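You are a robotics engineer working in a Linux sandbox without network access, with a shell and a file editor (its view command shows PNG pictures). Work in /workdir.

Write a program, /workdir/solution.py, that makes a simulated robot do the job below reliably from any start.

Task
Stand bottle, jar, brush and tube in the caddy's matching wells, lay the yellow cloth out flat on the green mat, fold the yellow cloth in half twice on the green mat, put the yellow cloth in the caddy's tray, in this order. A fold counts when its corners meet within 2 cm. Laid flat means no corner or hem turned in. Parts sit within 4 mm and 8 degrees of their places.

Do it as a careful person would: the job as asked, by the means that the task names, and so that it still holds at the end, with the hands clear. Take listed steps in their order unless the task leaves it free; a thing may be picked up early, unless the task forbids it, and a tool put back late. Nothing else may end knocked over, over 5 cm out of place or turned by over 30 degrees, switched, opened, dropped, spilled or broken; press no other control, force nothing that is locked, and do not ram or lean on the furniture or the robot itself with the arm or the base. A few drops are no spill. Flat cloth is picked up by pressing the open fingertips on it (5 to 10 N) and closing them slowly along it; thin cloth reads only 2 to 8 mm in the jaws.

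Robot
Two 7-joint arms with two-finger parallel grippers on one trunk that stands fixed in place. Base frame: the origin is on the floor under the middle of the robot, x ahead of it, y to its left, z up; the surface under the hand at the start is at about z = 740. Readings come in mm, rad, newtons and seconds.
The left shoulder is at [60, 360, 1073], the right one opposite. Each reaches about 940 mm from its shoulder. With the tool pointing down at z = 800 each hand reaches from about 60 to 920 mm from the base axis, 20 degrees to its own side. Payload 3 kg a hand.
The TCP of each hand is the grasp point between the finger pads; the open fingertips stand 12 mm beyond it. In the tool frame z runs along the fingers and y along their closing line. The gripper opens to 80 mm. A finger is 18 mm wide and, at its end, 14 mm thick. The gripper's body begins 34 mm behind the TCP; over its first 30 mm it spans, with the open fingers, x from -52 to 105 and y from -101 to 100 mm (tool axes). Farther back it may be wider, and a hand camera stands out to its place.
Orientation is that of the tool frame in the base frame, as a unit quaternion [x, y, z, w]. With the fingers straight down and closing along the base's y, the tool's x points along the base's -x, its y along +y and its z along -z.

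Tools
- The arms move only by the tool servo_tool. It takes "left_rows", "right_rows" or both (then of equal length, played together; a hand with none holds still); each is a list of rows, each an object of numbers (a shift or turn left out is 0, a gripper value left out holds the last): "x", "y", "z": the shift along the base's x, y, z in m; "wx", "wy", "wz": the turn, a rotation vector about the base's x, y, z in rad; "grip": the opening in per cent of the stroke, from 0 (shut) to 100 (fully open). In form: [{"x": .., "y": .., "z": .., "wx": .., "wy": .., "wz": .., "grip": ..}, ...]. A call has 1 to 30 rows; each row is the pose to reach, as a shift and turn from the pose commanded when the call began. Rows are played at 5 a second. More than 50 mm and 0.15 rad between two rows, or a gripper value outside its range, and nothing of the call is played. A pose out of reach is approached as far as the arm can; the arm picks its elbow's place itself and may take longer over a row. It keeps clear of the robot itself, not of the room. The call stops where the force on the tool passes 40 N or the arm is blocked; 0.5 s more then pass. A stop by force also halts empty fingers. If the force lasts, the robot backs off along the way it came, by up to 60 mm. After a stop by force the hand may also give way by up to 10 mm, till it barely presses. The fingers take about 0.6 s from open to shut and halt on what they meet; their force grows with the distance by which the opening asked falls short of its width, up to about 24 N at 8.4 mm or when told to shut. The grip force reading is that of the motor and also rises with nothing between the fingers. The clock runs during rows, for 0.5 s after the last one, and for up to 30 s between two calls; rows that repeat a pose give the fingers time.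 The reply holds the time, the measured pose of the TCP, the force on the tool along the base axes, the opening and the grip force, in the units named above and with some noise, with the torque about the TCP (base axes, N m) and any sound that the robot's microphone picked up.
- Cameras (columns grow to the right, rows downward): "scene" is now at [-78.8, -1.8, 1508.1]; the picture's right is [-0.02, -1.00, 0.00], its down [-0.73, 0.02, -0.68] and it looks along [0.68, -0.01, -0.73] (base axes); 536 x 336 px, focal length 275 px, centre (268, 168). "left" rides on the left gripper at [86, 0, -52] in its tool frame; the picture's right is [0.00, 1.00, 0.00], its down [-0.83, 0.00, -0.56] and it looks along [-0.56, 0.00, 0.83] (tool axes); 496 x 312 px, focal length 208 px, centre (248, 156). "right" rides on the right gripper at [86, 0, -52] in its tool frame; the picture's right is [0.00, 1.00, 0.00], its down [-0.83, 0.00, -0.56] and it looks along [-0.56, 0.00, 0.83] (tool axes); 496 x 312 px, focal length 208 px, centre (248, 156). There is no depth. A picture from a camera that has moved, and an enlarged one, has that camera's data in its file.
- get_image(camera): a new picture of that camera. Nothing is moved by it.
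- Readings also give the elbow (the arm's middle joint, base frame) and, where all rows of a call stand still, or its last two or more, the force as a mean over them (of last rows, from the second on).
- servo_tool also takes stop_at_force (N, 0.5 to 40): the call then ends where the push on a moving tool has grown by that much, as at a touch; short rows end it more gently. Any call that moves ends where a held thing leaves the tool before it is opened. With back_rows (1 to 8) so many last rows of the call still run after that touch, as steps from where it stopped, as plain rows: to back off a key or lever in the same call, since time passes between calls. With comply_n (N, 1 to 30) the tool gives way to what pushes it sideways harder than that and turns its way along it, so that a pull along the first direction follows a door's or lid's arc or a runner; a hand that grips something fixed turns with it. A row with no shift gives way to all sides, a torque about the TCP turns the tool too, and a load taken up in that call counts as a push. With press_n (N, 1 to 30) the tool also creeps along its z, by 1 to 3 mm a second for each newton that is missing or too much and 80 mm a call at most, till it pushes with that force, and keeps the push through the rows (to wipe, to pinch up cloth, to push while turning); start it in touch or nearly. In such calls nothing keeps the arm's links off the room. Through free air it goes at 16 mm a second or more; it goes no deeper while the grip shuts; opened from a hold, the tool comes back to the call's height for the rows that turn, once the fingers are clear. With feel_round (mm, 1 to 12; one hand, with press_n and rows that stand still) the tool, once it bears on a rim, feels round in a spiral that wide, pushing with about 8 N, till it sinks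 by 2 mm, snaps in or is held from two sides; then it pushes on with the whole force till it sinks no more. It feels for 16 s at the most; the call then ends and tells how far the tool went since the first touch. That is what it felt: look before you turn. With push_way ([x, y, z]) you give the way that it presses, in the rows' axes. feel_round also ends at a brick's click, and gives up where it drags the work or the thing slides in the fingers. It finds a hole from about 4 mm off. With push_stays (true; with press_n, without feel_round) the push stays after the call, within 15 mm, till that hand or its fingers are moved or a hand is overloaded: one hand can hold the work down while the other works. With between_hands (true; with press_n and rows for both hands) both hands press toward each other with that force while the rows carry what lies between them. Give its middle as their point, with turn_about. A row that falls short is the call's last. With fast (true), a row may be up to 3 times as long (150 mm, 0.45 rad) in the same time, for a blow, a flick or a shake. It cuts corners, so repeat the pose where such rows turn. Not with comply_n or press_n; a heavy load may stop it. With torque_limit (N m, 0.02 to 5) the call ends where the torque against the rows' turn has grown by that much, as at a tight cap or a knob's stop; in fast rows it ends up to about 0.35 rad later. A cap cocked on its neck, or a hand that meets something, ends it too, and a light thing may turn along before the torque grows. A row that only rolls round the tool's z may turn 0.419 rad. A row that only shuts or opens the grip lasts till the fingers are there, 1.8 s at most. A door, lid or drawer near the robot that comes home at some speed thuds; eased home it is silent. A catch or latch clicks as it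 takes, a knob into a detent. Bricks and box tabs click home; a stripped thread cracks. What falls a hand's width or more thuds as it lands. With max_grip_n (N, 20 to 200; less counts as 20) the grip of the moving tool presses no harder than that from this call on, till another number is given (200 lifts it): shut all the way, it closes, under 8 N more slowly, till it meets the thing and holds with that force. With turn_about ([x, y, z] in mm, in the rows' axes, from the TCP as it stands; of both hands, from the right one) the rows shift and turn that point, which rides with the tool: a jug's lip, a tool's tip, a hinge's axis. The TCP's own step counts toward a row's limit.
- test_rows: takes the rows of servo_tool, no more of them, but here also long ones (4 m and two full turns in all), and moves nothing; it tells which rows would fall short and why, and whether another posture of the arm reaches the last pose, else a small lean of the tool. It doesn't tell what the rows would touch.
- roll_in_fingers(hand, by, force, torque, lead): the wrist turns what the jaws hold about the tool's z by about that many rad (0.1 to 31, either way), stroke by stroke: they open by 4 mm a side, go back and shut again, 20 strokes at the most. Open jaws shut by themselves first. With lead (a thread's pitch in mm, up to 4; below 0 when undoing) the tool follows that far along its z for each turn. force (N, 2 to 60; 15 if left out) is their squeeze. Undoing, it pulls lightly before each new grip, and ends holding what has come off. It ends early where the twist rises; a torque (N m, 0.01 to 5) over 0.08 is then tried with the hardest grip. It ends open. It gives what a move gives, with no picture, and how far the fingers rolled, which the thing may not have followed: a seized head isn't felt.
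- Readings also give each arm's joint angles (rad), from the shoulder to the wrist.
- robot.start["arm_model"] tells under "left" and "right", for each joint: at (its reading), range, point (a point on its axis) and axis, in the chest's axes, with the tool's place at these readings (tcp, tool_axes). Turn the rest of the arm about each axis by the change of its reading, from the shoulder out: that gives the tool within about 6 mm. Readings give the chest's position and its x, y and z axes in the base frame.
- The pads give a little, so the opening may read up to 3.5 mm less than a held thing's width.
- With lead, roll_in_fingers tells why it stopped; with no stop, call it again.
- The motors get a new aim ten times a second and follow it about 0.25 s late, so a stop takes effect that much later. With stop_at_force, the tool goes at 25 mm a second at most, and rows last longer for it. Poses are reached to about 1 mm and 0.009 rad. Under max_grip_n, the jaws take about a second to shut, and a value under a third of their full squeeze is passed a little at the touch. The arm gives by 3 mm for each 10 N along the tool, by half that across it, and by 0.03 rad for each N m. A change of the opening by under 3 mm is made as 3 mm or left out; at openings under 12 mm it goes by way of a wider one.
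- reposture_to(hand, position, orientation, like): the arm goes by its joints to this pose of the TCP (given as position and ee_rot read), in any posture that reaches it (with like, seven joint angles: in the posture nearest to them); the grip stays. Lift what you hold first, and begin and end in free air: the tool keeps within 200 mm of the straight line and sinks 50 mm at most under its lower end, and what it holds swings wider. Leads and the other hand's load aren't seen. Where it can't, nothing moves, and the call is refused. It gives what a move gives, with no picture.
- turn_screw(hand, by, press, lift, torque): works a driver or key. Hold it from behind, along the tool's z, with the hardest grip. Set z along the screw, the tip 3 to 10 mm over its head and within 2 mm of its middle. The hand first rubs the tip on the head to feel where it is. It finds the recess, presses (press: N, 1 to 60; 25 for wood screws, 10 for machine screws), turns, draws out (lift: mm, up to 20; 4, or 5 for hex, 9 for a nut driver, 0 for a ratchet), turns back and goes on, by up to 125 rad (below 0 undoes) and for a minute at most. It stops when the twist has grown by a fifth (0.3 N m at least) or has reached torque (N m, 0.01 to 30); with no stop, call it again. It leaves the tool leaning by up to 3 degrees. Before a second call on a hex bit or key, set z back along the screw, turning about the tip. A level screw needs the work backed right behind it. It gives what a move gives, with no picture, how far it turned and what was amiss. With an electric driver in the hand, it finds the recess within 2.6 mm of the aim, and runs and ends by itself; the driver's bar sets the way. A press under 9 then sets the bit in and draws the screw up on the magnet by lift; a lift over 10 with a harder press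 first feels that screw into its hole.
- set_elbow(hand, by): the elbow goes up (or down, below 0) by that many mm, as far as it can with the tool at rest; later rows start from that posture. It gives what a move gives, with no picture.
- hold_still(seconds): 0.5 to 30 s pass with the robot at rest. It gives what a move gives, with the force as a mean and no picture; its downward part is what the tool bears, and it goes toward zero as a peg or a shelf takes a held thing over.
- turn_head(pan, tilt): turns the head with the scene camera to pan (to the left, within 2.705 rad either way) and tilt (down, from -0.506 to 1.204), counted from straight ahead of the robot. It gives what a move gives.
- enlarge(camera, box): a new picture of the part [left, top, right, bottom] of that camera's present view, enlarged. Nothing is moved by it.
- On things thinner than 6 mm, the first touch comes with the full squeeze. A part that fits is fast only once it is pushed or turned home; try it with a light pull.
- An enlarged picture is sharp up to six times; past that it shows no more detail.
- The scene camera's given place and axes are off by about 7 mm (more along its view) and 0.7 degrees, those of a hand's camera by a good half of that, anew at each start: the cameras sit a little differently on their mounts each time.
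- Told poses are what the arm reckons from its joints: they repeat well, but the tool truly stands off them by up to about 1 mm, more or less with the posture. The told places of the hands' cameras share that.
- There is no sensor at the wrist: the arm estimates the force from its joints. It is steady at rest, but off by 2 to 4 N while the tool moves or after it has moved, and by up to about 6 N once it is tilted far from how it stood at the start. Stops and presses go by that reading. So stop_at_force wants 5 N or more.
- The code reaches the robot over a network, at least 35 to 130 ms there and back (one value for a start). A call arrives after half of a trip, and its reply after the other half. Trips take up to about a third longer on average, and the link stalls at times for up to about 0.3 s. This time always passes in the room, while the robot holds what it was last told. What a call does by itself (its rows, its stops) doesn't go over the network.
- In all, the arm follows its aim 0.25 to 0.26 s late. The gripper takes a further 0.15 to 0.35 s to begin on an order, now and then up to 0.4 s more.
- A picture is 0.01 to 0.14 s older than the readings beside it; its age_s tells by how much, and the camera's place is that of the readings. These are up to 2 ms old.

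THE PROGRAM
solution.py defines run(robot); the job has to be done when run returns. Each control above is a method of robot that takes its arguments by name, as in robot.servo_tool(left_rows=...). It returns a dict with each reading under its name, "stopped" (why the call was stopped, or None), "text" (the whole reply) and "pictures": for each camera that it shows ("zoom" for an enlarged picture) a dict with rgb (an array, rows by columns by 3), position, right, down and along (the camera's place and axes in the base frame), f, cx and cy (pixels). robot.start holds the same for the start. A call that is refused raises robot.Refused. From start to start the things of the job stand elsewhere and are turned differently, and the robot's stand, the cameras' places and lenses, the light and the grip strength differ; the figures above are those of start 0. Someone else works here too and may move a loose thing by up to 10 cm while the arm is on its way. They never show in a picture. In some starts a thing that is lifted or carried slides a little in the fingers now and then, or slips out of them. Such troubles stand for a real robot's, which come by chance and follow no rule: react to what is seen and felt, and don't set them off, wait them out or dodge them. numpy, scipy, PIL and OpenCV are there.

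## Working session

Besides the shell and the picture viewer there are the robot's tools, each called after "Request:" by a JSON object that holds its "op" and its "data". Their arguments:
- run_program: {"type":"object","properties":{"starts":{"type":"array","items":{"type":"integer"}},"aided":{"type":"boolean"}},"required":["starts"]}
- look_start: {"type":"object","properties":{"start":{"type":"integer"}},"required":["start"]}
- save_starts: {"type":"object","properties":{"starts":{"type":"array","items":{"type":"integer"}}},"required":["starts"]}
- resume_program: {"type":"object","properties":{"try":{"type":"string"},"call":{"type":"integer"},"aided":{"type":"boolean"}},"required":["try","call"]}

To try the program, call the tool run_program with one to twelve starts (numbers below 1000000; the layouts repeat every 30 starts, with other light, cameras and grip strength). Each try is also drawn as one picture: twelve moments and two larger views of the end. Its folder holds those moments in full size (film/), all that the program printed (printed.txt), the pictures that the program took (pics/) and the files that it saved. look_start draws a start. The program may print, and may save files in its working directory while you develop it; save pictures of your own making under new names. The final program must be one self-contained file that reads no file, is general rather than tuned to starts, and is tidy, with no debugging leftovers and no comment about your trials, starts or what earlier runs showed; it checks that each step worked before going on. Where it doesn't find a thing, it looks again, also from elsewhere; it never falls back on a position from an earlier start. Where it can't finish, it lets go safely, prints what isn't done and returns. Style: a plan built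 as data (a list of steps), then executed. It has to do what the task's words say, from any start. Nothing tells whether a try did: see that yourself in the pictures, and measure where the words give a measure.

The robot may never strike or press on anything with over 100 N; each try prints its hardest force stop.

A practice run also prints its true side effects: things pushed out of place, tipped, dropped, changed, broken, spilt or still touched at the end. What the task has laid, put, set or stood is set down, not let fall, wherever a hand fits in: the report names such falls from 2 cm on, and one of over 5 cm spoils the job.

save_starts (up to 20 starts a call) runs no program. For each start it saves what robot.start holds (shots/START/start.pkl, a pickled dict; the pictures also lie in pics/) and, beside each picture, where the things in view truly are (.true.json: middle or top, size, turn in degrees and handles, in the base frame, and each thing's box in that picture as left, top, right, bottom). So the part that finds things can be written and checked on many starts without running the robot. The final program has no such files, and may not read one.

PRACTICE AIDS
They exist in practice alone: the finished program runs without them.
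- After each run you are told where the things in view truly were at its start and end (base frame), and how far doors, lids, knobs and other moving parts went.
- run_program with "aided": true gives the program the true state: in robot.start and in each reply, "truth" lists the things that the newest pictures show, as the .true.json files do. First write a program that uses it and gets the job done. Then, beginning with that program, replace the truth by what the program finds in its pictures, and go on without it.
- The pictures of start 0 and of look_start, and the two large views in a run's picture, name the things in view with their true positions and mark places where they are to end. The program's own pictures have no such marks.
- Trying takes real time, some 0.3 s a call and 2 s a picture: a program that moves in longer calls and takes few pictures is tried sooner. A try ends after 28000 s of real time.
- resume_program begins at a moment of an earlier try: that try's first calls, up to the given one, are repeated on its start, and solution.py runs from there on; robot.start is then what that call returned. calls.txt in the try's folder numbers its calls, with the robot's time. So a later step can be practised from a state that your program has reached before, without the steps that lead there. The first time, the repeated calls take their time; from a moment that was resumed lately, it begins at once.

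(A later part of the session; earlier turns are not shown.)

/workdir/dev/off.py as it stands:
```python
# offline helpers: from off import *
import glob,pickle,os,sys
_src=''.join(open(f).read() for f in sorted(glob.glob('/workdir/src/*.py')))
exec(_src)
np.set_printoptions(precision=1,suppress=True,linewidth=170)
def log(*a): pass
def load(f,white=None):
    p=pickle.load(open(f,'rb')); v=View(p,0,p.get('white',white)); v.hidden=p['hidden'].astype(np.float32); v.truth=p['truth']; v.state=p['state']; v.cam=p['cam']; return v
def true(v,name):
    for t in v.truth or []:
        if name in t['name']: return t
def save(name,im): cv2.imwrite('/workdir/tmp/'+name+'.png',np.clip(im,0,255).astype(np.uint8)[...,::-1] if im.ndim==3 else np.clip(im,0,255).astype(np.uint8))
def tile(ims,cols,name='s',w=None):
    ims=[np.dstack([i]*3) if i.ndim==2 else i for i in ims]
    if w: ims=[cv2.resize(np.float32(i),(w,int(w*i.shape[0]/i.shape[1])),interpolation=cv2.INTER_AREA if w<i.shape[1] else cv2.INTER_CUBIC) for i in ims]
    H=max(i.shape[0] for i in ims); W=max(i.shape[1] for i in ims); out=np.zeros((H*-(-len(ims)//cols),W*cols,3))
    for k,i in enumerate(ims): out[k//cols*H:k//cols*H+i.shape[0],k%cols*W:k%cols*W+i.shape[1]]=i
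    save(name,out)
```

```bash
cd /workdir && cat src/20_see.py
```

```text
# ---------------------------------------------------------------- the things and how they look

# A tone gives the three figures of View.tones in the shade and in the light, and their spread.
GREEN = (-1.1, -0.55, -0.18), (-0.8, -0.55, -0.18), (0.75, 0.17, 0.15)
SLATE = (-0.55, -0.06, 0.08), (-0.35, -0.06, 0.08), (0.2, 0.04, 0.04)
BLUE = (-1.4, -0.3, 0.36), (-0.6, -0.44, 0.52), (0.45, 0.09, 0.09)
MILKY = (-0.9, -0.015, 0.0), (0.15, -0.01, 0.03), (0.25, 0.03, 0.03)
AMBER = (-1.6, 0.22, -0.18), (-0.85, 0.39, -0.7), (0.35, 0.06, 0.09)
CHARCOAL = (-1.9, 0.0, 0.05), (-1.0, -0.03, 0.07), (0.25, 0.045, 0.045)
RED = (-1.5, 0.85, 0.04), (-0.7, 1.0, -0.05), (0.4, 0.22, 0.1)
BRISTLE = (-2.0, 0.16, -0.17), (-1.0, 0.17, -0.18), (0.3, 0.06, 0.07)
PALE_BLUE = (-1.0, -0.28, 0.17), (0.05, -0.22, 0.15), (0.3, 0.06, 0.04)
WHITE = (-0.5, -0.03, 0.04), (0.25, -0.01, 0.03), (0.2, 0.03, 0.03)

FLOOR, RIM = 4.0, 22.0
TRAY_HALF = 108.5
CADDY_MIDDLE, CADDY_HALF = (0.0, 35.0), (110.0, 145.0)
LEAST_SCORE, GOOD_SCORE = 0.045, 0.17
ROUND = np.linspace(0, 2 * np.pi, 48, endpoint=False)


@dataclass(frozen=True)
class Item:
    """A round thing. Heights count from its foot; its well is given in the tray's frame."""
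    name: str
    parts: tuple        # (lower height, upper height, radius, tone), the most telling part first
    grip_height: float
    side_grips: tuple   # the heights at which it can be gripped while it lies
    sway: float         # let go with this tilt, it settles upright
    well: tuple
    well_radius: float
    well_score: float   # what its top scores at least when it stands in its well

    @property
    def height(self):
        return max(part[1] for part in self.parts)

    @property
    def radius(self):
        return max(part[2] for part in self.parts)

    @property
    def top(self):
        """The item with its highest part alone."""
        return replace(self, parts=(max(self.parts, key=lambda part: part[1]),))


BOTTLE = Item("bottle", ((73, 88, 10.3, BLUE), (0, 64, 18.0, MILKY)),
              62, (54, 42, 28), 0.14, (-83.0, 145.0), 21.6, 0.36)
JAR = Item("jar", ((0, 33, 21.5, AMBER), (33, 43, 22.0, CHARCOAL)),
           40, (32, 24, 16), 0.42, (-19.2, 145.0), 25.7, 0.45)
BRUSH = Item("brush", ((0, 43, 13.8, RED), (52, 78, 12.0, BRISTLE)),
             44, (35, 24, 14), 0.14, (41.6, 145.0), 17.7, 0.42)
TUBE = Item("tube", ((0, 23, 10.7, PALE_BLUE), (23, 57, 10.7, PALE_BLUE), (57, 69, 11.0, WHITE)),
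            66, (57, 46, 32, 18), 0.05, (90.6, 145.0), 14.3, 0.28)
ITEMS = (BOTTLE, JAR, BRUSH, TUBE)


def circle(centre, radius):
    return np.asarray(centre, float) + radius * np.stack([np.cos(ROUND), np.sin(ROUND), 0 * ROUND], -1)[:, :len(centre)]


@dataclass
class Body:
    """An item where it stands or lies, and how well the pictures bear that out."""
    item: Item
    foot: np.ndarray
    axis: np.ndarray
    score: float = 1.0

    def at(self, height):
        return self.foot + height * self.axis

    @property
    def middle(self):
        return self.at(self.item.height / 2)

    @property
    def tilt(self):
        return float(np.arccos(np.clip(self.axis[2], -1, 1)))

    @property
    def stands(self):
        """Whether it stands upright on the table or the caddy's floor."""
        return self.tilt < 0.01 and self.foot[2] < TABLE + (FLOOR + RIM) / 2

    @cached_property
    def outline(self):
        turn = Rotation.from_rotvec(self.tilt * np.cross(UP, towards(heading(self.axis))))
        return self.foot + turn.apply(np.vstack([circle(height * UP, radius)[::3]
                                                 for *ends, radius, _ in self.item.parts for height in ends]))

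    @property
    def bottom(self):
        return self.outline[:, 2].min() - TABLE

    def distance(self, points):
        along = (points - self.foot) @ self.axis
        aside = np.linalg.norm(np.cross(points - self.foot, self.axis), axis=-1)
        return min(np.max([aside - radius, -along, along - min(high + 9, self.item.height)], 0).min()
                   for _, high, radius, _ in self.item.parts)

    def carried(self, start, end):
        """Where it gets to in a hand that goes from one pose to the other."""
        turn = rotation(end) * rotation(start).inv()
        return Body(self.item, end[:3] + turn.apply(self.foot - start[:3]), turn.apply(self.axis))


def best_cell(score):
    """The column and row of the highest score, and that score."""
    row, column = np.unravel_index(np.argmax(score), score.shape)
    return (column, row), float(score[row, column])


def find_mat(view):
    """The frame of the mat, with u along its length to the robot's right, and its half length and width."""
    grid = Grid(Frame(np.array([700.0, 0.0]), 0.0), 800, 2.0)
    green = ndimage.binary_opening(view.sample(view.likeness(GREEN), grid.points(0)) > 0.1, np.ones((3, 3)))
    patch = largest_patch(ndimage.binary_closing(green, np.ones((5, 5))))
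    if patch.sum() * grid.cell ** 2 < 1e5:
        raise Setback("the green mat is not in sight")
    middle, size, degrees = cv2.minAreaRect(np.argwhere(patch)[:, ::-1].astype(np.float32))
    angle = np.radians(degrees) + (np.pi / 2 if size[1] > size[0] else 0)
    return Frame(grid.place(middle), angle % np.pi - np.pi), np.sort(size)[::-1] * grid.cell / 2


def spot_caddy(view, near):
    """Roughly where the caddy's grey floor shows."""
    grid = Grid(Frame(near, 0.0), 750, 5.0)
    cell, _ = best_cell(cv2.blur(view.sample(view.likeness(SLATE), grid.points(FLOOR)), (35, 35)))
    return grid.place(cell)


def rim_lines(view, grid):
    """Thin light lines at the height of the caddy's rims."""
    points = grid.points(RIM)
    light = view.sample(np.ascontiguousarray(view.tones[..., 0]), points)
    lines = cv2.GaussianBlur(light, (0, 0), 0.6 / grid.cell) - cv2.GaussianBlur(light, (0, 0), 2.5 / grid.cell)
    return np.tanh(lines / 0.12) * ndimage.binary_erosion(view.shows(points), iterations=int(3 / grid.cell))


def caddy_rims():
    side = np.linspace(-TRAY_HALF, TRAY_HALF, 48)
    edges = [np.c_[side, np.full(48, sign * TRAY_HALF)] for sign in (-1, 1)]
    return np.vstack(edges + [edge[:, ::-1] for edge in edges] + [circle(i.well, i.well_radius) for i in ITEMS])


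def turned(points, angle):
    return points @ np.array([[np.cos(angle), np.sin(angle)], [-np.sin(angle), np.cos(angle)]])


def line_strength(lines, grid, points):
    cells = (points - grid.steps[0]) / grid.cell
    return ndimage.map_coordinates(lines, [cells[:, 1], cells[:, 0]], order=1).mean()


def climb(score, start, steps):
    simplex = np.vstack([start, start + np.diag(steps)])
    result = optimize.minimize(lambda x: -score(x), start, method="Nelder-Mead",
                               options={"initial_simplex": simplex, "xatol": 0.002, "fatol": 1e-4})
    return result.x, -result.fun


def find_caddy(view, near):
    """The frame of the caddy's tray, with v towards the wells."""
    grid, rims = Grid(Frame(near, 0.0), 400, 1.0), caddy_rims()
    lines = rim_lines(view, grid)
    broad = cv2.resize(cv2.GaussianBlur(np.maximum(lines, 0), (0, 0), 1.5), (267, 267), interpolation=cv2.INTER_AREA)
    broad -= cv2.GaussianBlur(broad, (0, 0), 3)
    guesses = []
    for angle in np.radians(np.arange(0, 360, 1.5)):
        kernel = np.zeros((141, 141), np.float32)
        cells = np.round(turned(rims, angle) / 3 + 70).astype(int)
        np.add.at(kernel, (cells[:, 1], cells[:, 0]), 1.0)
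        cell, score = best_cell(cv2.filter2D(broad, -1, kernel, borderType=cv2.BORDER_CONSTANT))
        guesses.append((score, 3.0 * cell[0] - 399, 3.0 * cell[1] - 399, angle))
    fits = [climb(lambda x: line_strength(lines, grid, turned(rims, x[2]) + x[:2]), np.array(guess[1:]), [1.5, 1.5, 0.01])
            for guess in sorted(guesses)[-6:]]
    (u, v, angle), strength = max(fits, key=lambda fit: fit[1])
    log("caddy", u, v, angle, strength)  #D
    if strength < 0.17:
        raise Setback("the caddy is not in sight")
    return Frame(grid.frame.at(u, v), wrapped(angle))


def find_well(view, item, caddy, bodies):
    """The middle of the item's well, from the rims around it that the bodies leave in sight."""
    for body in bodies:
        view.hide(body.outline)
    grid = Grid(Frame(caddy.at(*item.well), caddy.angle), 130, 0.5)
    lines = rim_lines(view, grid)
    rims = caddy_rims() - item.well
    rims = rims[np.linalg.norm(rims, axis=1) < 105]
    shown = view.shows(grid.frame.at(*rims.T[:, None], RIM)).mean()
    start = max((np.array([u, v, 0.0]) for u in range(-8, 9) for v in range(-8, 9)),
                key=lambda x: line_strength(lines, grid, rims + x[:2]))
    fit, strength = climb(lambda x: line_strength(lines, grid, turned(rims, x[2]) + x[:2]), start, [0.5, 0.5, 0.01])
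    log("well", item.name, fit, strength, shown)  #D
    if strength < 0.42 * shown:
        raise Setback(f"the well of the {item.name} is not where it was")
    return grid.frame.at(*fit[:2], FLOOR)


class Finder:
    """Finds an item in pictures by its tones and edges. A guess is the item's middle followed by its axis."""

    def __init__(self, item, views):
        self.item, self.views = item, views
        self.fits = [[np.minimum(1.5 * view.likeness(tone), 1) * (1 - view.hidden) for *_, tone in item.parts]
                     for view in views]
        self.faces, edges = [], []
        ring = circle(np.zeros(3), 1.0)
        for low, high, radius, _ in item.parts:
            face = [(radius * way + h * UP, way) for way in ring[[-8, -4, 0, 4, 8]] for h in np.linspace(low + 2, high - 2, 5)]
            edges += [(radius * way + h * UP, way, 0 * UP) for way in ring[12::24] for h in np.arange(low + 2, high, 6)]
            for end, outward in ((0, -UP), (item.height, UP)):
                if end in (low, high):
                    face += [(share * radius * way + end * UP, outward * 2 * radius / (high - low))
                             for way in ring[::6] for share in (0.45, 0.85)]
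                    edges += [(radius * way + end * UP, way, outward) for way in ring[::3]]
            self.faces.append(np.swapaxes(face, 0, 1))
        self.edges = np.swapaxes(edges, 0, 1)

    def anywhere(self, near, half):
        """The item as it stands or lies about that place."""
        rng = np.random.default_rng(0)
        low, high, *_ = self.item.parts[0]
        peaks, axes = self._peaks(near, half), unit(rng.normal(size=(6000, 3)))
        middles = (rng.choice(peaks, len(axes), p=[0.6, 0.25, 0.15]) + axes * (self.item.height - low - high) / 2
                   + rng.normal(size=axes.shape) * self.item.radius / 2.5)
        free = self._improve(np.c_[middles, axes], [5, 5, 5, 0.25, 0.25, 0.25])
        guesses = [self._upright_guesses(near, 160), self._upright_guesses(peaks[0], 30), np.r_[free.middle, UP]]
        upright = self._improve(np.vstack(guesses), [4, 4, 4, 0, 0, 0])
        log(" found", self.item.name, free.middle, round(np.degrees(free.tilt)), round(np.degrees(heading(free.axis))), free.score, "up", upright.foot, upright.score / free.score, true(self.item.name))  #D
        return upright if upright.score > 0.88 * free.score else free

    def standing(self, foot):
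        """The item, to a millimetre, by its edges alone, if it stands within a centimetre of that foot."""
        grid = Grid(Frame(foot, 0.0), 10, 0.4)
        middles = grid.points(foot[2] - TABLE + self.item.height / 2).reshape(-1, 3)
        contrast = self._shares(np.c_[middles, np.tile(UP, (len(middles), 1))])[-1]
        cell, _ = best_cell(ndimage.gaussian_filter(contrast.reshape(len(grid.steps), -1), 1.5))
        body = Body(self.item, grid.place(cell, foot[2] - TABLE), UP)
        log(" stands", self.item.name, body.middle, self._scores(np.r_[body.middle, UP][None])[0], true(self.item.name))  #D
        return replace(body, score=self._scores(np.r_[body.middle, UP][None])[0])

    def fills(self, well):
        """Whether the item shows upright in that well."""
        log(" fills", self.item.name, self._scores(self._upright_guesses(well, 5, 1.0)).max(), true(self.item.name))  #D
        return self._scores(self._upright_guesses(well, 5, 1.0)).max() > self.item.well_score

    def _upright_guesses(self, near, half, cell=5.0):
        middles = Grid(Frame(near, 0.0), half, cell).points(FLOOR + self.item.height / 2).reshape(-1, 3)
        return np.c_[middles, np.tile(UP, (len(middles), 1))]

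    def _peaks(self, near, half):
        """The three places in the room where all pictures show most of the first part's tone."""
        grid, heights = Grid(Frame(near, 0.0), half, 4.0), np.arange(8, 112, 6)
        room = np.array([cv2.GaussianBlur(sum(view.sample(fits[0], grid.points(height))
                                              for view, fits in zip(self.views, self.fits)), (0, 0), self.item.parts[0][2] / 8)
                         for height in heights])
        peaks = np.argwhere(room == ndimage.maximum_filter(room, 9))
        peaks = peaks[np.argsort(-room[tuple(peaks.T)])[:3]]
        return grid.place(peaks[:, :0:-1], heights[peaks[:, 0]])

    def _improve(self, guesses, spread):
        """Varies the best guesses less and less; gives the body of the very best one."""
        rng = np.random.default_rng(0)
        for share in 0.75 ** np.arange(10):
            best = guesses[np.argsort(-self._scores(guesses))[:24]]
            guesses = np.vstack([best, np.repeat(best, 20, 0) + share * rng.normal(0, spread, (20 * len(best), 6))])
            guesses[:, 3:] = unit(guesses[:, 3:])
        scores = self._scores(guesses)
        middle, axis = guesses[np.argmax(scores)].reshape(2, 3)
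        return Body(self.item, middle - self.item.height / 2 * axis, axis, scores.max())

    def _scores(self, guesses):
        middles, axes = guesses[:, :3], guesses[:, 3:]
        telling, *others, edges = self._shares(guesses)
        bottoms = (middles[:, 2] - TABLE - np.abs(axes[:, 2]) * self.item.height / 2
                   - np.hypot(axes[:, 0], axes[:, 1]) * self.item.radius)
        resting = np.exp(-np.abs(bottoms - np.clip(bottoms, -6, RIM + 4)) / 20)
        return (telling + 0.2) ** 0.7 * np.prod(np.add(others, 0.2), 0) ** 0.5 * edges ** 1.5 * resting

    def _shares(self, guesses):
        sums = sum(self._evidence(view, fits, guesses[:, :3], guesses[:, 3:]) for view, fits in zip(self.views, self.fits))
        return sums[:, 0] / (sums[:, 1] + 1e-6)

    def _evidence(self, view, fits, middles, axes):
        """For each part's tone and for the edges: what speaks for each guess in one picture, and how much could."""
        feet, eye = (middles - self.item.height / 2 * axes)[:, None], unit(view.position - middles)
        side = unit(np.cross(axes, eye))
        frames = np.stack([np.cross(side, axes), side, axes], 1)
        facing = (frames @ eye[..., None])[..., 0]
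        evidence = []
        for (points, normals), fit in zip(self.faces, fits):
            weights, points = np.maximum(facing @ normals.T, 0), feet + points @ frames
            evidence.append((weights * view.sample(fit, points), weights * (0.3 + 0.7 * view.shows(points))))
        points, sideways, endways = self.edges
        weights, points = (facing @ sideways.T) * (facing @ endways.T) <= 0, feet + points @ frames
        step = max(1.0, 1.3 * np.linalg.norm(view.position - middles[0]) / view.focal) * unit(sideways + endways) @ frames
        change = (view.sample(view.tones, points + step) - view.sample(view.tones, points - step)) * [1, 2, 2]
        contrast, shown = np.minimum(np.linalg.norm(change, axis=-1), 1) ** 0.5, view.shows(points)
        evidence.append((weights * shown * contrast, weights * (0.3 + 0.7 * shown)))
        return np.array([np.sum(pair, -1) for pair in evidence])
```

```bash
cd /workdir && cat dev/dbg.py; cat dev/lay.py; cat dev/f1.py dev/f2.py; cat dev/vc.py
```

```text
import pickle, os, sys
LOG=open('log.txt','w'); SHOTS=[]; DBG={'truth':None,'n':0}
def log(*a): print(*[np.round(x,1).tolist() if isinstance(x,np.ndarray) else round(float(x),2) if isinstance(x,(float,np.floating)) else x for x in a],file=LOG,flush=True)
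CALLS=open('trace.txt','w')
def trace(arms,rows,options):
    R=arms.readings
    print(R['time'],len(next(iter(rows.values()))),options or '',*[f"{h[0]} {R[h+'_position']} F{R[h+'_wrist_force']} w{R[h+'_gripper_width']} g{R[h+'_grip_force']}" for h in rows],R['stopped'] or '',file=CALLS,flush=True)
    if R['stopped']: log('STOP',R['time'],R['stopped'][:90])
    elif 'short' in R['text']: log('TEXT',R['time'],[l for l in R['text'].splitlines() if 'short' in l][0][:250])
def keep(arms,camera,view):
    DBG['n']+=1; os.makedirs('views',exist_ok=True)
    pickle.dump(dict(rgb=view.rgb.astype(np.uint8),hidden=view.hidden>0,position=view.position,right=view.axes[0],down=view.axes[1],along=view.axes[2],f=view.focal,cx=view.centre[0],cy=view.centre[1],white=view.white,cam=camera,truth=DBG['truth'],
        state={k:v for k,v in arms.readings.items() if k not in('pictures','text','arm_model')}),open('views/%03d.pkl'%DBG['n'],'wb'))
class Spy:
    def __init__(s,r): s._r=r; s.start=r.start; s.Refused=r.Refused; DBG['truth']=r.start.get('truth')
    def __getattr__(s,k):
        f=getattr(s._r,k)
        def g(**a):
            rep=f(**a)
            if k in('get_image','enlarge'): DBG['truth']=rep.get('truth')
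            return rep
        return g
def true(name):
    t=_true(name)
    return t if t is None or 'cloth' in name or 'tray' in name else {k:t[k] for k in('centre','tilt','yaw')}
def _true(name):
    for t in DBG['truth'] or []:
        if name in t['name']: return t
def true_cloth(mat,tag=''):
    t=true('yellow cloth')
    if t: c=np.array(t['own_corners']); log('  TRUE',tag,'#%d'%DBG['n'],np.c_[mat.local(c),c[:,2]-740].round().astype(int).tolist(),t['lies_open'],t['top_z']-740); return c
def save(name,im): cv2.imwrite(name+'.png',np.clip(im,0,255).astype(np.uint8)[...,::-1] if im.ndim==3 else np.clip(im,0,255).astype(np.uint8))
import traceback
def meet(tc):
    d=np.linalg.norm(tc[:,None]-tc[None],axis=2); return np.sort([d[i,j] for i in range(4) for j in range(i)]).round()
def shape(f):
    m=f.bench.mat; t=true('yellow cloth'); tc=np.array(t['own_corners']) if t else None
    try: c=f.cloth.quadrilateral()
    except Setback: log(' shape none',round(f.cloth.area/100)); return
    c=np.roll(c,-np.argmin(c@(m.u+m.v)),0)
    off=np.linalg.norm(c[:,None,:2]-tc[None,:,:2],axis=2).min(1) if t else np.zeros(0)
    log(' shape',m.local(c).round(),'sides',np.linalg.norm(c-np.roll(c,-1,0),axis=1).round(),'stray',round(f.cloth.strays(c)),'gaps',f.cloth.gaps(c).round(),'trueoff',off.round(),'meet',meet(tc) if t else [],'area',round(f.cloth.area/100))
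def setback(name,e):
    log('SETBACK',DBG['bench'].arms.readings['time'],name[:22],':',str(e)[:70],[fr.name for fr in traceback.extract_tb(sys.exc_info()[2])][1:4])
def done(name,arms): log('DONE',arms.readings['time'],name)
def prepare(robot):
    DBG['sid']=start_id(robot); globals().update(VARIANT(DBG['sid'])); log('VARIANT',DBG['sid'],VARIANT(DBG['sid'])); return Spy(robot)
def trimmed(plan,bench,folding):
    DBG['bench']=bench
    return [s for s in plan if (ITEMS_TOO or 'well' not in s.name) and (CLOTH_TOO or 'cloth' not in s.name)]
def swing_test(f,samples):
    if not SWING or DBG.get('swung'): return
    DBG['swung']=1; f.arms.follow({h:p[:3] for h,p in samples.items()},fast=True); log('SWING t0',f.arms.readings['time'])
    for k in range(10):
        r=f.arms.robot.get_image(camera='scene'); t=true('yellow cloth')
        if t: c=np.array(t['own_corners']); c=c[np.argsort(c[:,2])[:2]]; log('SWING',r.get('time'),f.bench.mat.local(c)[:,1].round(),(c[:,2]-740).round())
    f.arms.move({h:p[0] for h,p in samples.items()},step=15,gently=True); f.arms.rest(3.0)
SWING=False; ITEMS_TOO=True; CLOTH_TOO=True
def VARIANT(s): return {}
def shake_test(f,lane,span): pass
SKIP=()
def trimmed(plan,bench,folding):
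    DBG['bench']=bench
    for s in plan:
        if any(s.name.startswith(k) if k[-1]!='$' else s.name==k[:-1] for k in SKIP):
            def once(s=s,act=s.act): s.act=act
            s.act=once
    return [s for s in plan if (ITEMS_TOO or 'well' not in s.name) and (CLOTH_TOO or 'cloth' not in s.name)]
FROM=None; TRIES=1
def trimmed(plan,bench,folding):
    DBG['bench']=bench
    if FROM:
        i=[s.name for s in plan].index(FROM); rest=[replace(s,tries=TRIES,builds_on_last=False) for s in plan[i:-1]]
        return [plan[0],plan[5]]+rest
    return [s for s in plan if (ITEMS_TOO or 'well' not in s.name) and (CLOTH_TOO or 'cloth' not in s.name)]
def close_ups(f,hand,k):
    c=f.corners(f.cloth)[k]; f.cameras.look(hand,circle(c,45)); true_cloth(f.bench.mat,'closeup')
LOOPS=0
_trimmed=trimmed
def trimmed(plan,bench,folding):
    p=_trimmed(plan,bench,folding)
    return p+[replace(s) for k in range(LOOPS) for s in plan[5:10]]
# dev/lay.py RUN: actions and, per survey, area + corner offsets (^ over, _ under)
import sys,re,glob,ast,numpy as np
for run in sys.argv[1:2]:
  for d in sorted(glob.glob(f'/workdir/runs/{run}_*'),key=lambda d:int(re.findall(r'start(\d+)',d)[0])):
    if sys.argv[2:] and re.findall(r'start(\d+)',d)[0] not in sys.argv[2:]: continue
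    o=[];tc=None;new=False;n=''
    for l in open(d+'/log.txt'):
        w=l.split()
        if l.startswith('ACT'): o.append(w[1].upper() if 'iron' not in l else 'i'+w[1][-1]); new=True
        elif 'TRUE survey' in l: tc=np.array(ast.literal_eval(re.search(r'\[\[.*\]\]',l)[0])); n=w[2]
        elif l.startswith(' shape') and new:
            new=False; a=int(w[-1]); t=f'{n}:{a}'
            if l.startswith(' shape [') and a>480:
                q=np.array(ast.literal_eval(re.search(r'\[\[.*?\]\]',l)[0])); D=np.linalg.norm(tc[:,None,:2]-q[None],axis=2)
                t+=''.join(' %s%s%d'%('abcd'[k],'^' if tc[D[:,k].argmin(),2]>2 else '_',D[:,k].min()) for k in (range(2) if 'FLIP' in [x for x in o if x[0] not in '[i'][-1:] else range(4)) if D[:,k].min()>14)
            o.append('['+t+']')
        elif l.startswith('STOP') and '40 N' in l: o.append('**40N@'+w[1])
        elif l.startswith('SETBACK') and 'check_' not in l: o.append('!'+l.split(' : ')[1][:22].replace(' ','_'))
        elif l.startswith('DONE') and 'cloth' in l and 'find' not in l: o.append('=%s@%.0f\n    '%({'lay':'FLAT','put':'TRAY'}.get(w[2],'FOLD2' if 'again' in l else 'FOLD1'),float(w[1])))
    print(d.split('start')[-1]+':',' '.join(o))
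# fold results by layer
import sys,re,glob,ast,numpy as np
np.set_printoptions(precision=0,suppress=True)
T=lambda l:np.array(ast.literal_eval(re.search(r'\[\[.*\]\]',l)[0]))
for run in sys.argv[1:]:
  for d in sorted(glob.glob(f'/workdir/runs/{run}_*')):
    L=open(d+'/log.txt').read().splitlines()
    for i,l in enumerate(L):
        if l.startswith('DONE') and 'flat' in l:
            j=max(k for k in range(i) if 'TRUE survey' in L[k]); t=T(L[j]); sh=[x for x in L[j:i] if x.startswith(' shape [')][0]
            q=np.array(ast.literal_eval(re.search(r'\[\[.*?\]\]',sh)[0])); o=np.linalg.norm(q[:,None]-t[None,:,:2],axis=2).argmin(1)
            s=[x for x in L[i:] if 'TRUE survey' in x]; p=[x.split() for x in L[i:] if x.startswith(' pinch')][:2]
            if not s: continue
            f=T(s[0])[o]; t=t[o]
            print(d.split('/')[-1],'flat',*[str(x) for x in (t-np.c_[q,[0]*4]).astype(int).tolist()],'| top-bottom L',f[0]-f[3],'R',f[1]-f[2],'vmin',f[:,1].min(),s[0].split()[2])
# dev/f2.py RUNS: true corners through each second fold
import sys,re,glob,ast,numpy as np
for run in sys.argv[1:]:
  for d in sorted(glob.glob(f'/workdir/runs/{run}_*')):
    T=open(d+'/log.txt').read()
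    for part in re.split(r'DONE [\d.]+ fold the cloth in half\n',T)[1:]:
        part=re.split(r'\nDONE|\nSETBACK',part)[0]; print('==',d.split('/')[-1],re.findall(r' pinch (\w)\w+ \S+ \[.*?\] (\S+) lean (\S+) z \S+ w (\S+)',part))
        seen=set()
        for tag,n,c in re.findall(r'TRUE (\w+) (#\d+) (\[\[.*\]\])',part):
            if tag not in seen and tag not in('closeup',): seen.add(tag); print('  ',tag,n,c.replace(' ',''))
# dev/vc.py RUN cols size start:n,n ...  views cropped to the cloth, true corners marked
import sys; sys.path.insert(0,'/workdir/dev')
from off import *
run,cols,w=sys.argv[1],int(sys.argv[2]),int(sys.argv[3]); ims=[]
for a in sys.argv[4:]:
    s,ns=a.split(':')
    for n in ns.split(','):
        v=load(glob.glob(f'/workdir/runs/{run}_start{s}')[0]+'/views/%03d.pkl'%int(n)); t=true(v,'yellow cloth')
        y=largest_patch(ndimage.binary_dilation((v.tones[...,1]-v.tones[...,2]>.6)&(v.tones[...,1]<.55),iterations=2)); r,c=np.nonzero(y)
        if len(r)==0: r,c=np.array([0,300]),np.array([0,480])
        m=np.array([c.min()+c.max(),r.min()+r.max()])/2; k=w/(1.12*max(np.ptp(r),np.ptp(c))+8)
        im=np.ascontiguousarray(np.clip(cv2.warpAffine(v.rgb,np.array([[k,0,w/2-k*m[0]],[0,k,w/2-k*m[1]]],float),(w,w),flags=cv2.INTER_CUBIC),0,255).astype(np.uint8))
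        if t:
            for p in v.project(np.array(t['own_corners'])): cv2.circle(im,tuple(int(x) for x in (p-.5-m)*k+w/2),3,(255,0,0),-1)
        cv2.putText(im,f"{s} #{n}",(4,16),0,.5,(255,0,255),2); ims.append(im)
tile(ims,cols)
```

```bash
cd /workdir && cat src/30_items.py | sed -n 1,190p
```

```text
# ---------------------------------------------------------------- the workplace

OVER_ALL = 130.0


def hand_points(p, opening):
    """Points on the gripper's body, camera and fingers in a pose."""
    bar = [(x, y) for x in np.linspace(-32, 32, 6) for y in np.linspace(-101, 101, 15)]
    stalk = [(x, y) for x in np.linspace(-52, 105, 13) for y in np.linspace(-22, 22, 4)]
    body = [(x, y, z) for x, y in bar + stalk for z in (-34, -49, -64, -85)]
    fingers = [(x, side * (opening / 2 + y), z) for x in (-9, -3, 3, 9) for side in (-1, 1)
               for y, z in (*((y, FINGERTIP) for y in np.linspace(0, 14, 5)), (17, -10), (24, -30))]
    return p[:3] + rotation(p).apply(body), p[:3] + rotation(p).apply(fingers)


def clearance(points, bodies):
    return min((body.distance(points) for body in bodies), default=np.inf)


def arm_balls(hand, p):
    """Balls, as middles and radii, that fill the gripper, the wrist and the forearm's end in a pose."""
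    wrist = p[:3] - np.outer([110, 160, 210, 260], rotation(p).apply(UP))
    forearm = wrist[2] - np.outer([88, 170], towards(bearing(hand, p))) + np.outer([0, 40], UP)
    gripper = np.vstack(hand_points(p, STROKE))
    return np.vstack([wrist, forearm, gripper]), np.r_[[58] * 4, [85] * 2, [4] * len(gripper)]


def gap_between(poses):
    (lefts, left_radii), (rights, right_radii) = (arm_balls(hand, poses[hand]) for hand in HANDS)
    return (np.linalg.norm(lefts[:, None] - rights, axis=2) - left_radii[:, None] - right_radii).min()


def parting(p, other):
    """The shift that gives a hand room from the other one, where that is close."""
    return np.clip(240 - apart(p, other), 0, 60) * unit(level(p[:3] - other[:3], 0))


class Bench:
    """The robot at its table, with what it has last seen there."""

    def __init__(self, robot):
        self.arms = Arms(robot)
        self.cameras = Cameras(self.arms)
        self.mat = self.mat_half = self.caddy = None
        self.bodies = {}

    def park(self, *hands):
        """Takes the open hands aside; one by one where they cannot go together."""
        for group in (hands, *zip(hands), *zip(hands)):
            with suppress(Setback):
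                self._withdraw([hand for hand in group if not self._is_parked(hand)])
        for hand in hands:
            if self.arms.height(hand) > 100 and (self.arms.is_twisted(hand) or not self._is_parked(hand)):
                self.arms.reposture(hand, pose(PARKING[hand], 0.0))
        if not all(map(self._is_parked, hands)):
            raise Setback("an arm cannot be taken aside")

    def _is_parked(self, hand):
        return np.linalg.norm(self.arms.position(hand) - PARKING[hand]) < 20

    def _withdraw(self, hands):
        paths = {}
        for hand in hands:
            start = self.arms.pose(hand)
            parted = shifted(start, parting(start, self.arms.position(OTHER[hand])) + max(TABLE + 70 - start[2], 0) * UP)
            raised = shifted(parted, max(TABLE + 150 - parted[2], 0) * UP)
            paths[hand] = [reaching(hand, parted), reaching(hand, raised), pose(PARKING[hand], 0.0)]
        if paths:
            self.arms.move(paths, opening=dict.fromkeys(paths, STROKE))

    def travel(self, targets, openings=None):
        """Takes empty hands to their poses, over all that stands on the table."""
        paths = {}
        for hand, target in targets.items():
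            start, end = self.arms.pose(hand), target.copy()
            if apart(start, end) > 60 or abs(start[5] - end[5]) > 0.5:
                end = shifted(end, parting(end, targets[OTHER[hand]])) if OTHER[hand] in targets else end
                start[2], end[2] = max(start[2], TABLE + OVER_ALL), max(end[2], TABLE + OVER_ALL)
            else:
                start[2] = max(start[2], min(end[2], TABLE + 60))
            paths[hand] = [start, end, target]
        self.arms.move(paths, opening=openings or dict.fromkeys(targets, STROKE), dwell=1)

    def from_rims(self, points):
        """How far each point is from the tray's walls and the row of wells, as seen from above."""
        outside = (np.abs(self.caddy.local(points) - CADDY_MIDDLE) - CADDY_HALF).max(-1)
        return np.maximum(outside, TRAY_HALF - 3 - np.abs(self.caddy.local(points)).max(-1))

    def ground(self, points):
        """The height of the caddy's floor or of the table under each point."""
        return np.where((np.abs(self.caddy.local(points) - CADDY_MIDDLE) < CADDY_HALF).all(-1), FLOOR, 0.0)

    def is_over_mat(self, points, margin=0.0):
        return bool((np.abs(self.mat.local(points)) < self.mat_half + margin).all())

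    def others(self, item=None):
        return [body for body in self.bodies.values() if body.item is not item]

    def room(self, points, item=None):
        """How far the points keep from the caddy's rims and from the items but one."""
        over_rims = np.maximum(self.from_rims(points), points[..., 2] - TABLE - RIM)
        return min(clearance(points, self.others(item)), over_rims.min())

    def look_round(self):
        """Finds the mat and the caddy, first from the head and then from the hands."""
        self.park(*HANDS)
        for pan in (None, -0.4, 0.4, 0.0):
            if pan is not None:
                self.arms.robot.turn_head(pan=pan, tilt=0.8)
            scene = self.cameras.look("scene")
            try:
                self.mat, self.mat_half = find_mat(scene)
                break
            except Setback:
                continue
        else:
            raise Setback("the green mat is not in sight")
        self._calibrate(RIGHT, self.mat.at(-50, -150, 360), self.mat.angle + np.pi / 2)
        self.survey_mat()
        self.park(RIGHT)
        near = spot_caddy(scene, self.mat.origin)
        self._calibrate(LEFT, level(near, TABLE + 270) - 50 * self.mat.u, self.mat.angle)
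        self.caddy = find_caddy(self.cameras.look(LEFT), near)

    def _calibrate(self, hand, point, yaw):
        for turn in (0.0, 0.6, -0.6, 1.2):
            self.travel({hand: pose(point, yaw + turn)})
            try:
                return self.cameras.calibrate(hand)
            except Setback:
                continue
        raise Setback(f"the {hand} camera does not show the finger pads clearly")

    def survey_mat(self):
        self.travel({RIGHT: pose(self.mat.at(-50, -150, 360), self.mat.angle + np.pi / 2)})
        self.mat, self.mat_half = find_mat(self.cameras.look(RIGHT))
        log("mat", self.mat.origin, np.degrees(self.mat.angle), self.mat_half)  #D

    def views_of(self, place, height):
        """Pictures of a place from three sides."""
        yaws, views = bearing(LEFT, place) + np.array([1.1, -0.3, -1.7]), []
        for yaw in yaws if self.arms.yaw[LEFT] > yaws[1] else yaws[::-1]:
            self.travel({LEFT: reaching(LEFT, pose(level(place, TABLE + height) - (0.5 * height - 60) * towards(yaw), yaw))})
            self.arms.unwind(LEFT)
            views.append(self.cameras.look(LEFT))
        return views

    def survey_caddy(self):
        """Finds the caddy and the items anew; looks around for what shows badly, and closely at what has strayed."""
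        self.bodies, sightings, doubtful = {}, [], ITEMS
        for place in ((0, 45), (0, 300), (220, 120), (-100, 200)):
            views = self.views_of(self.caddy.at(*place), 240)
            if not sightings:
                self.caddy = find_caddy(views[1], self.caddy.origin)
            sightings += [self._sight(item, views, self.caddy.at(*place), 300) for item in doubtful]
            best = {body.item: body for body in sorted(sightings, key=lambda body: body.score)}
            doubtful = [item for item in ITEMS if best[item].score < GOOD_SCORE]
            if not doubtful:
                break
        for item, body in best.items():
            if not body.stands or apart(body.foot, self.caddy.origin) > 220:
                best[item] = self._sight(item, self.views_of(body.middle, 170), body.middle, 120)
            if best[item].score < LEAST_SCORE:
                raise Setback(f"the {item.name} is not in sight")
        self.bodies = best

    def _sight(self, item, views, near, half):
        well = self.caddy.at(*item.well, FLOOR)
        return Body(item, well, UP) if Finder(item.top, views).fills(well) else Finder(item, views).anywhere(near, half)


# ---------------------------------------------------------------- standing the items in their wells

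OVER_RIMS = RIM + 15.0
MOST_ROLLS = 4
FREE_TABLE = ((0, 330), (-80, 330), (-80, 390), (0, 390), (110, 300))


class Stowing:
    """Moves the items into their wells, with the left hand. What has fallen over is first stood up on the table."""

    def __init__(self, bench):
        self.bench, self.arms, self.cameras = bench, bench.arms, bench.cameras
        self.held_width = None
        self.rolls = 0

    def is_stowed(self, item):
        body = self.bench.bodies.get(item)
        return body is not None and body.stands and apart(body.foot, self.bench.caddy.at(*item.well)) < 12
```

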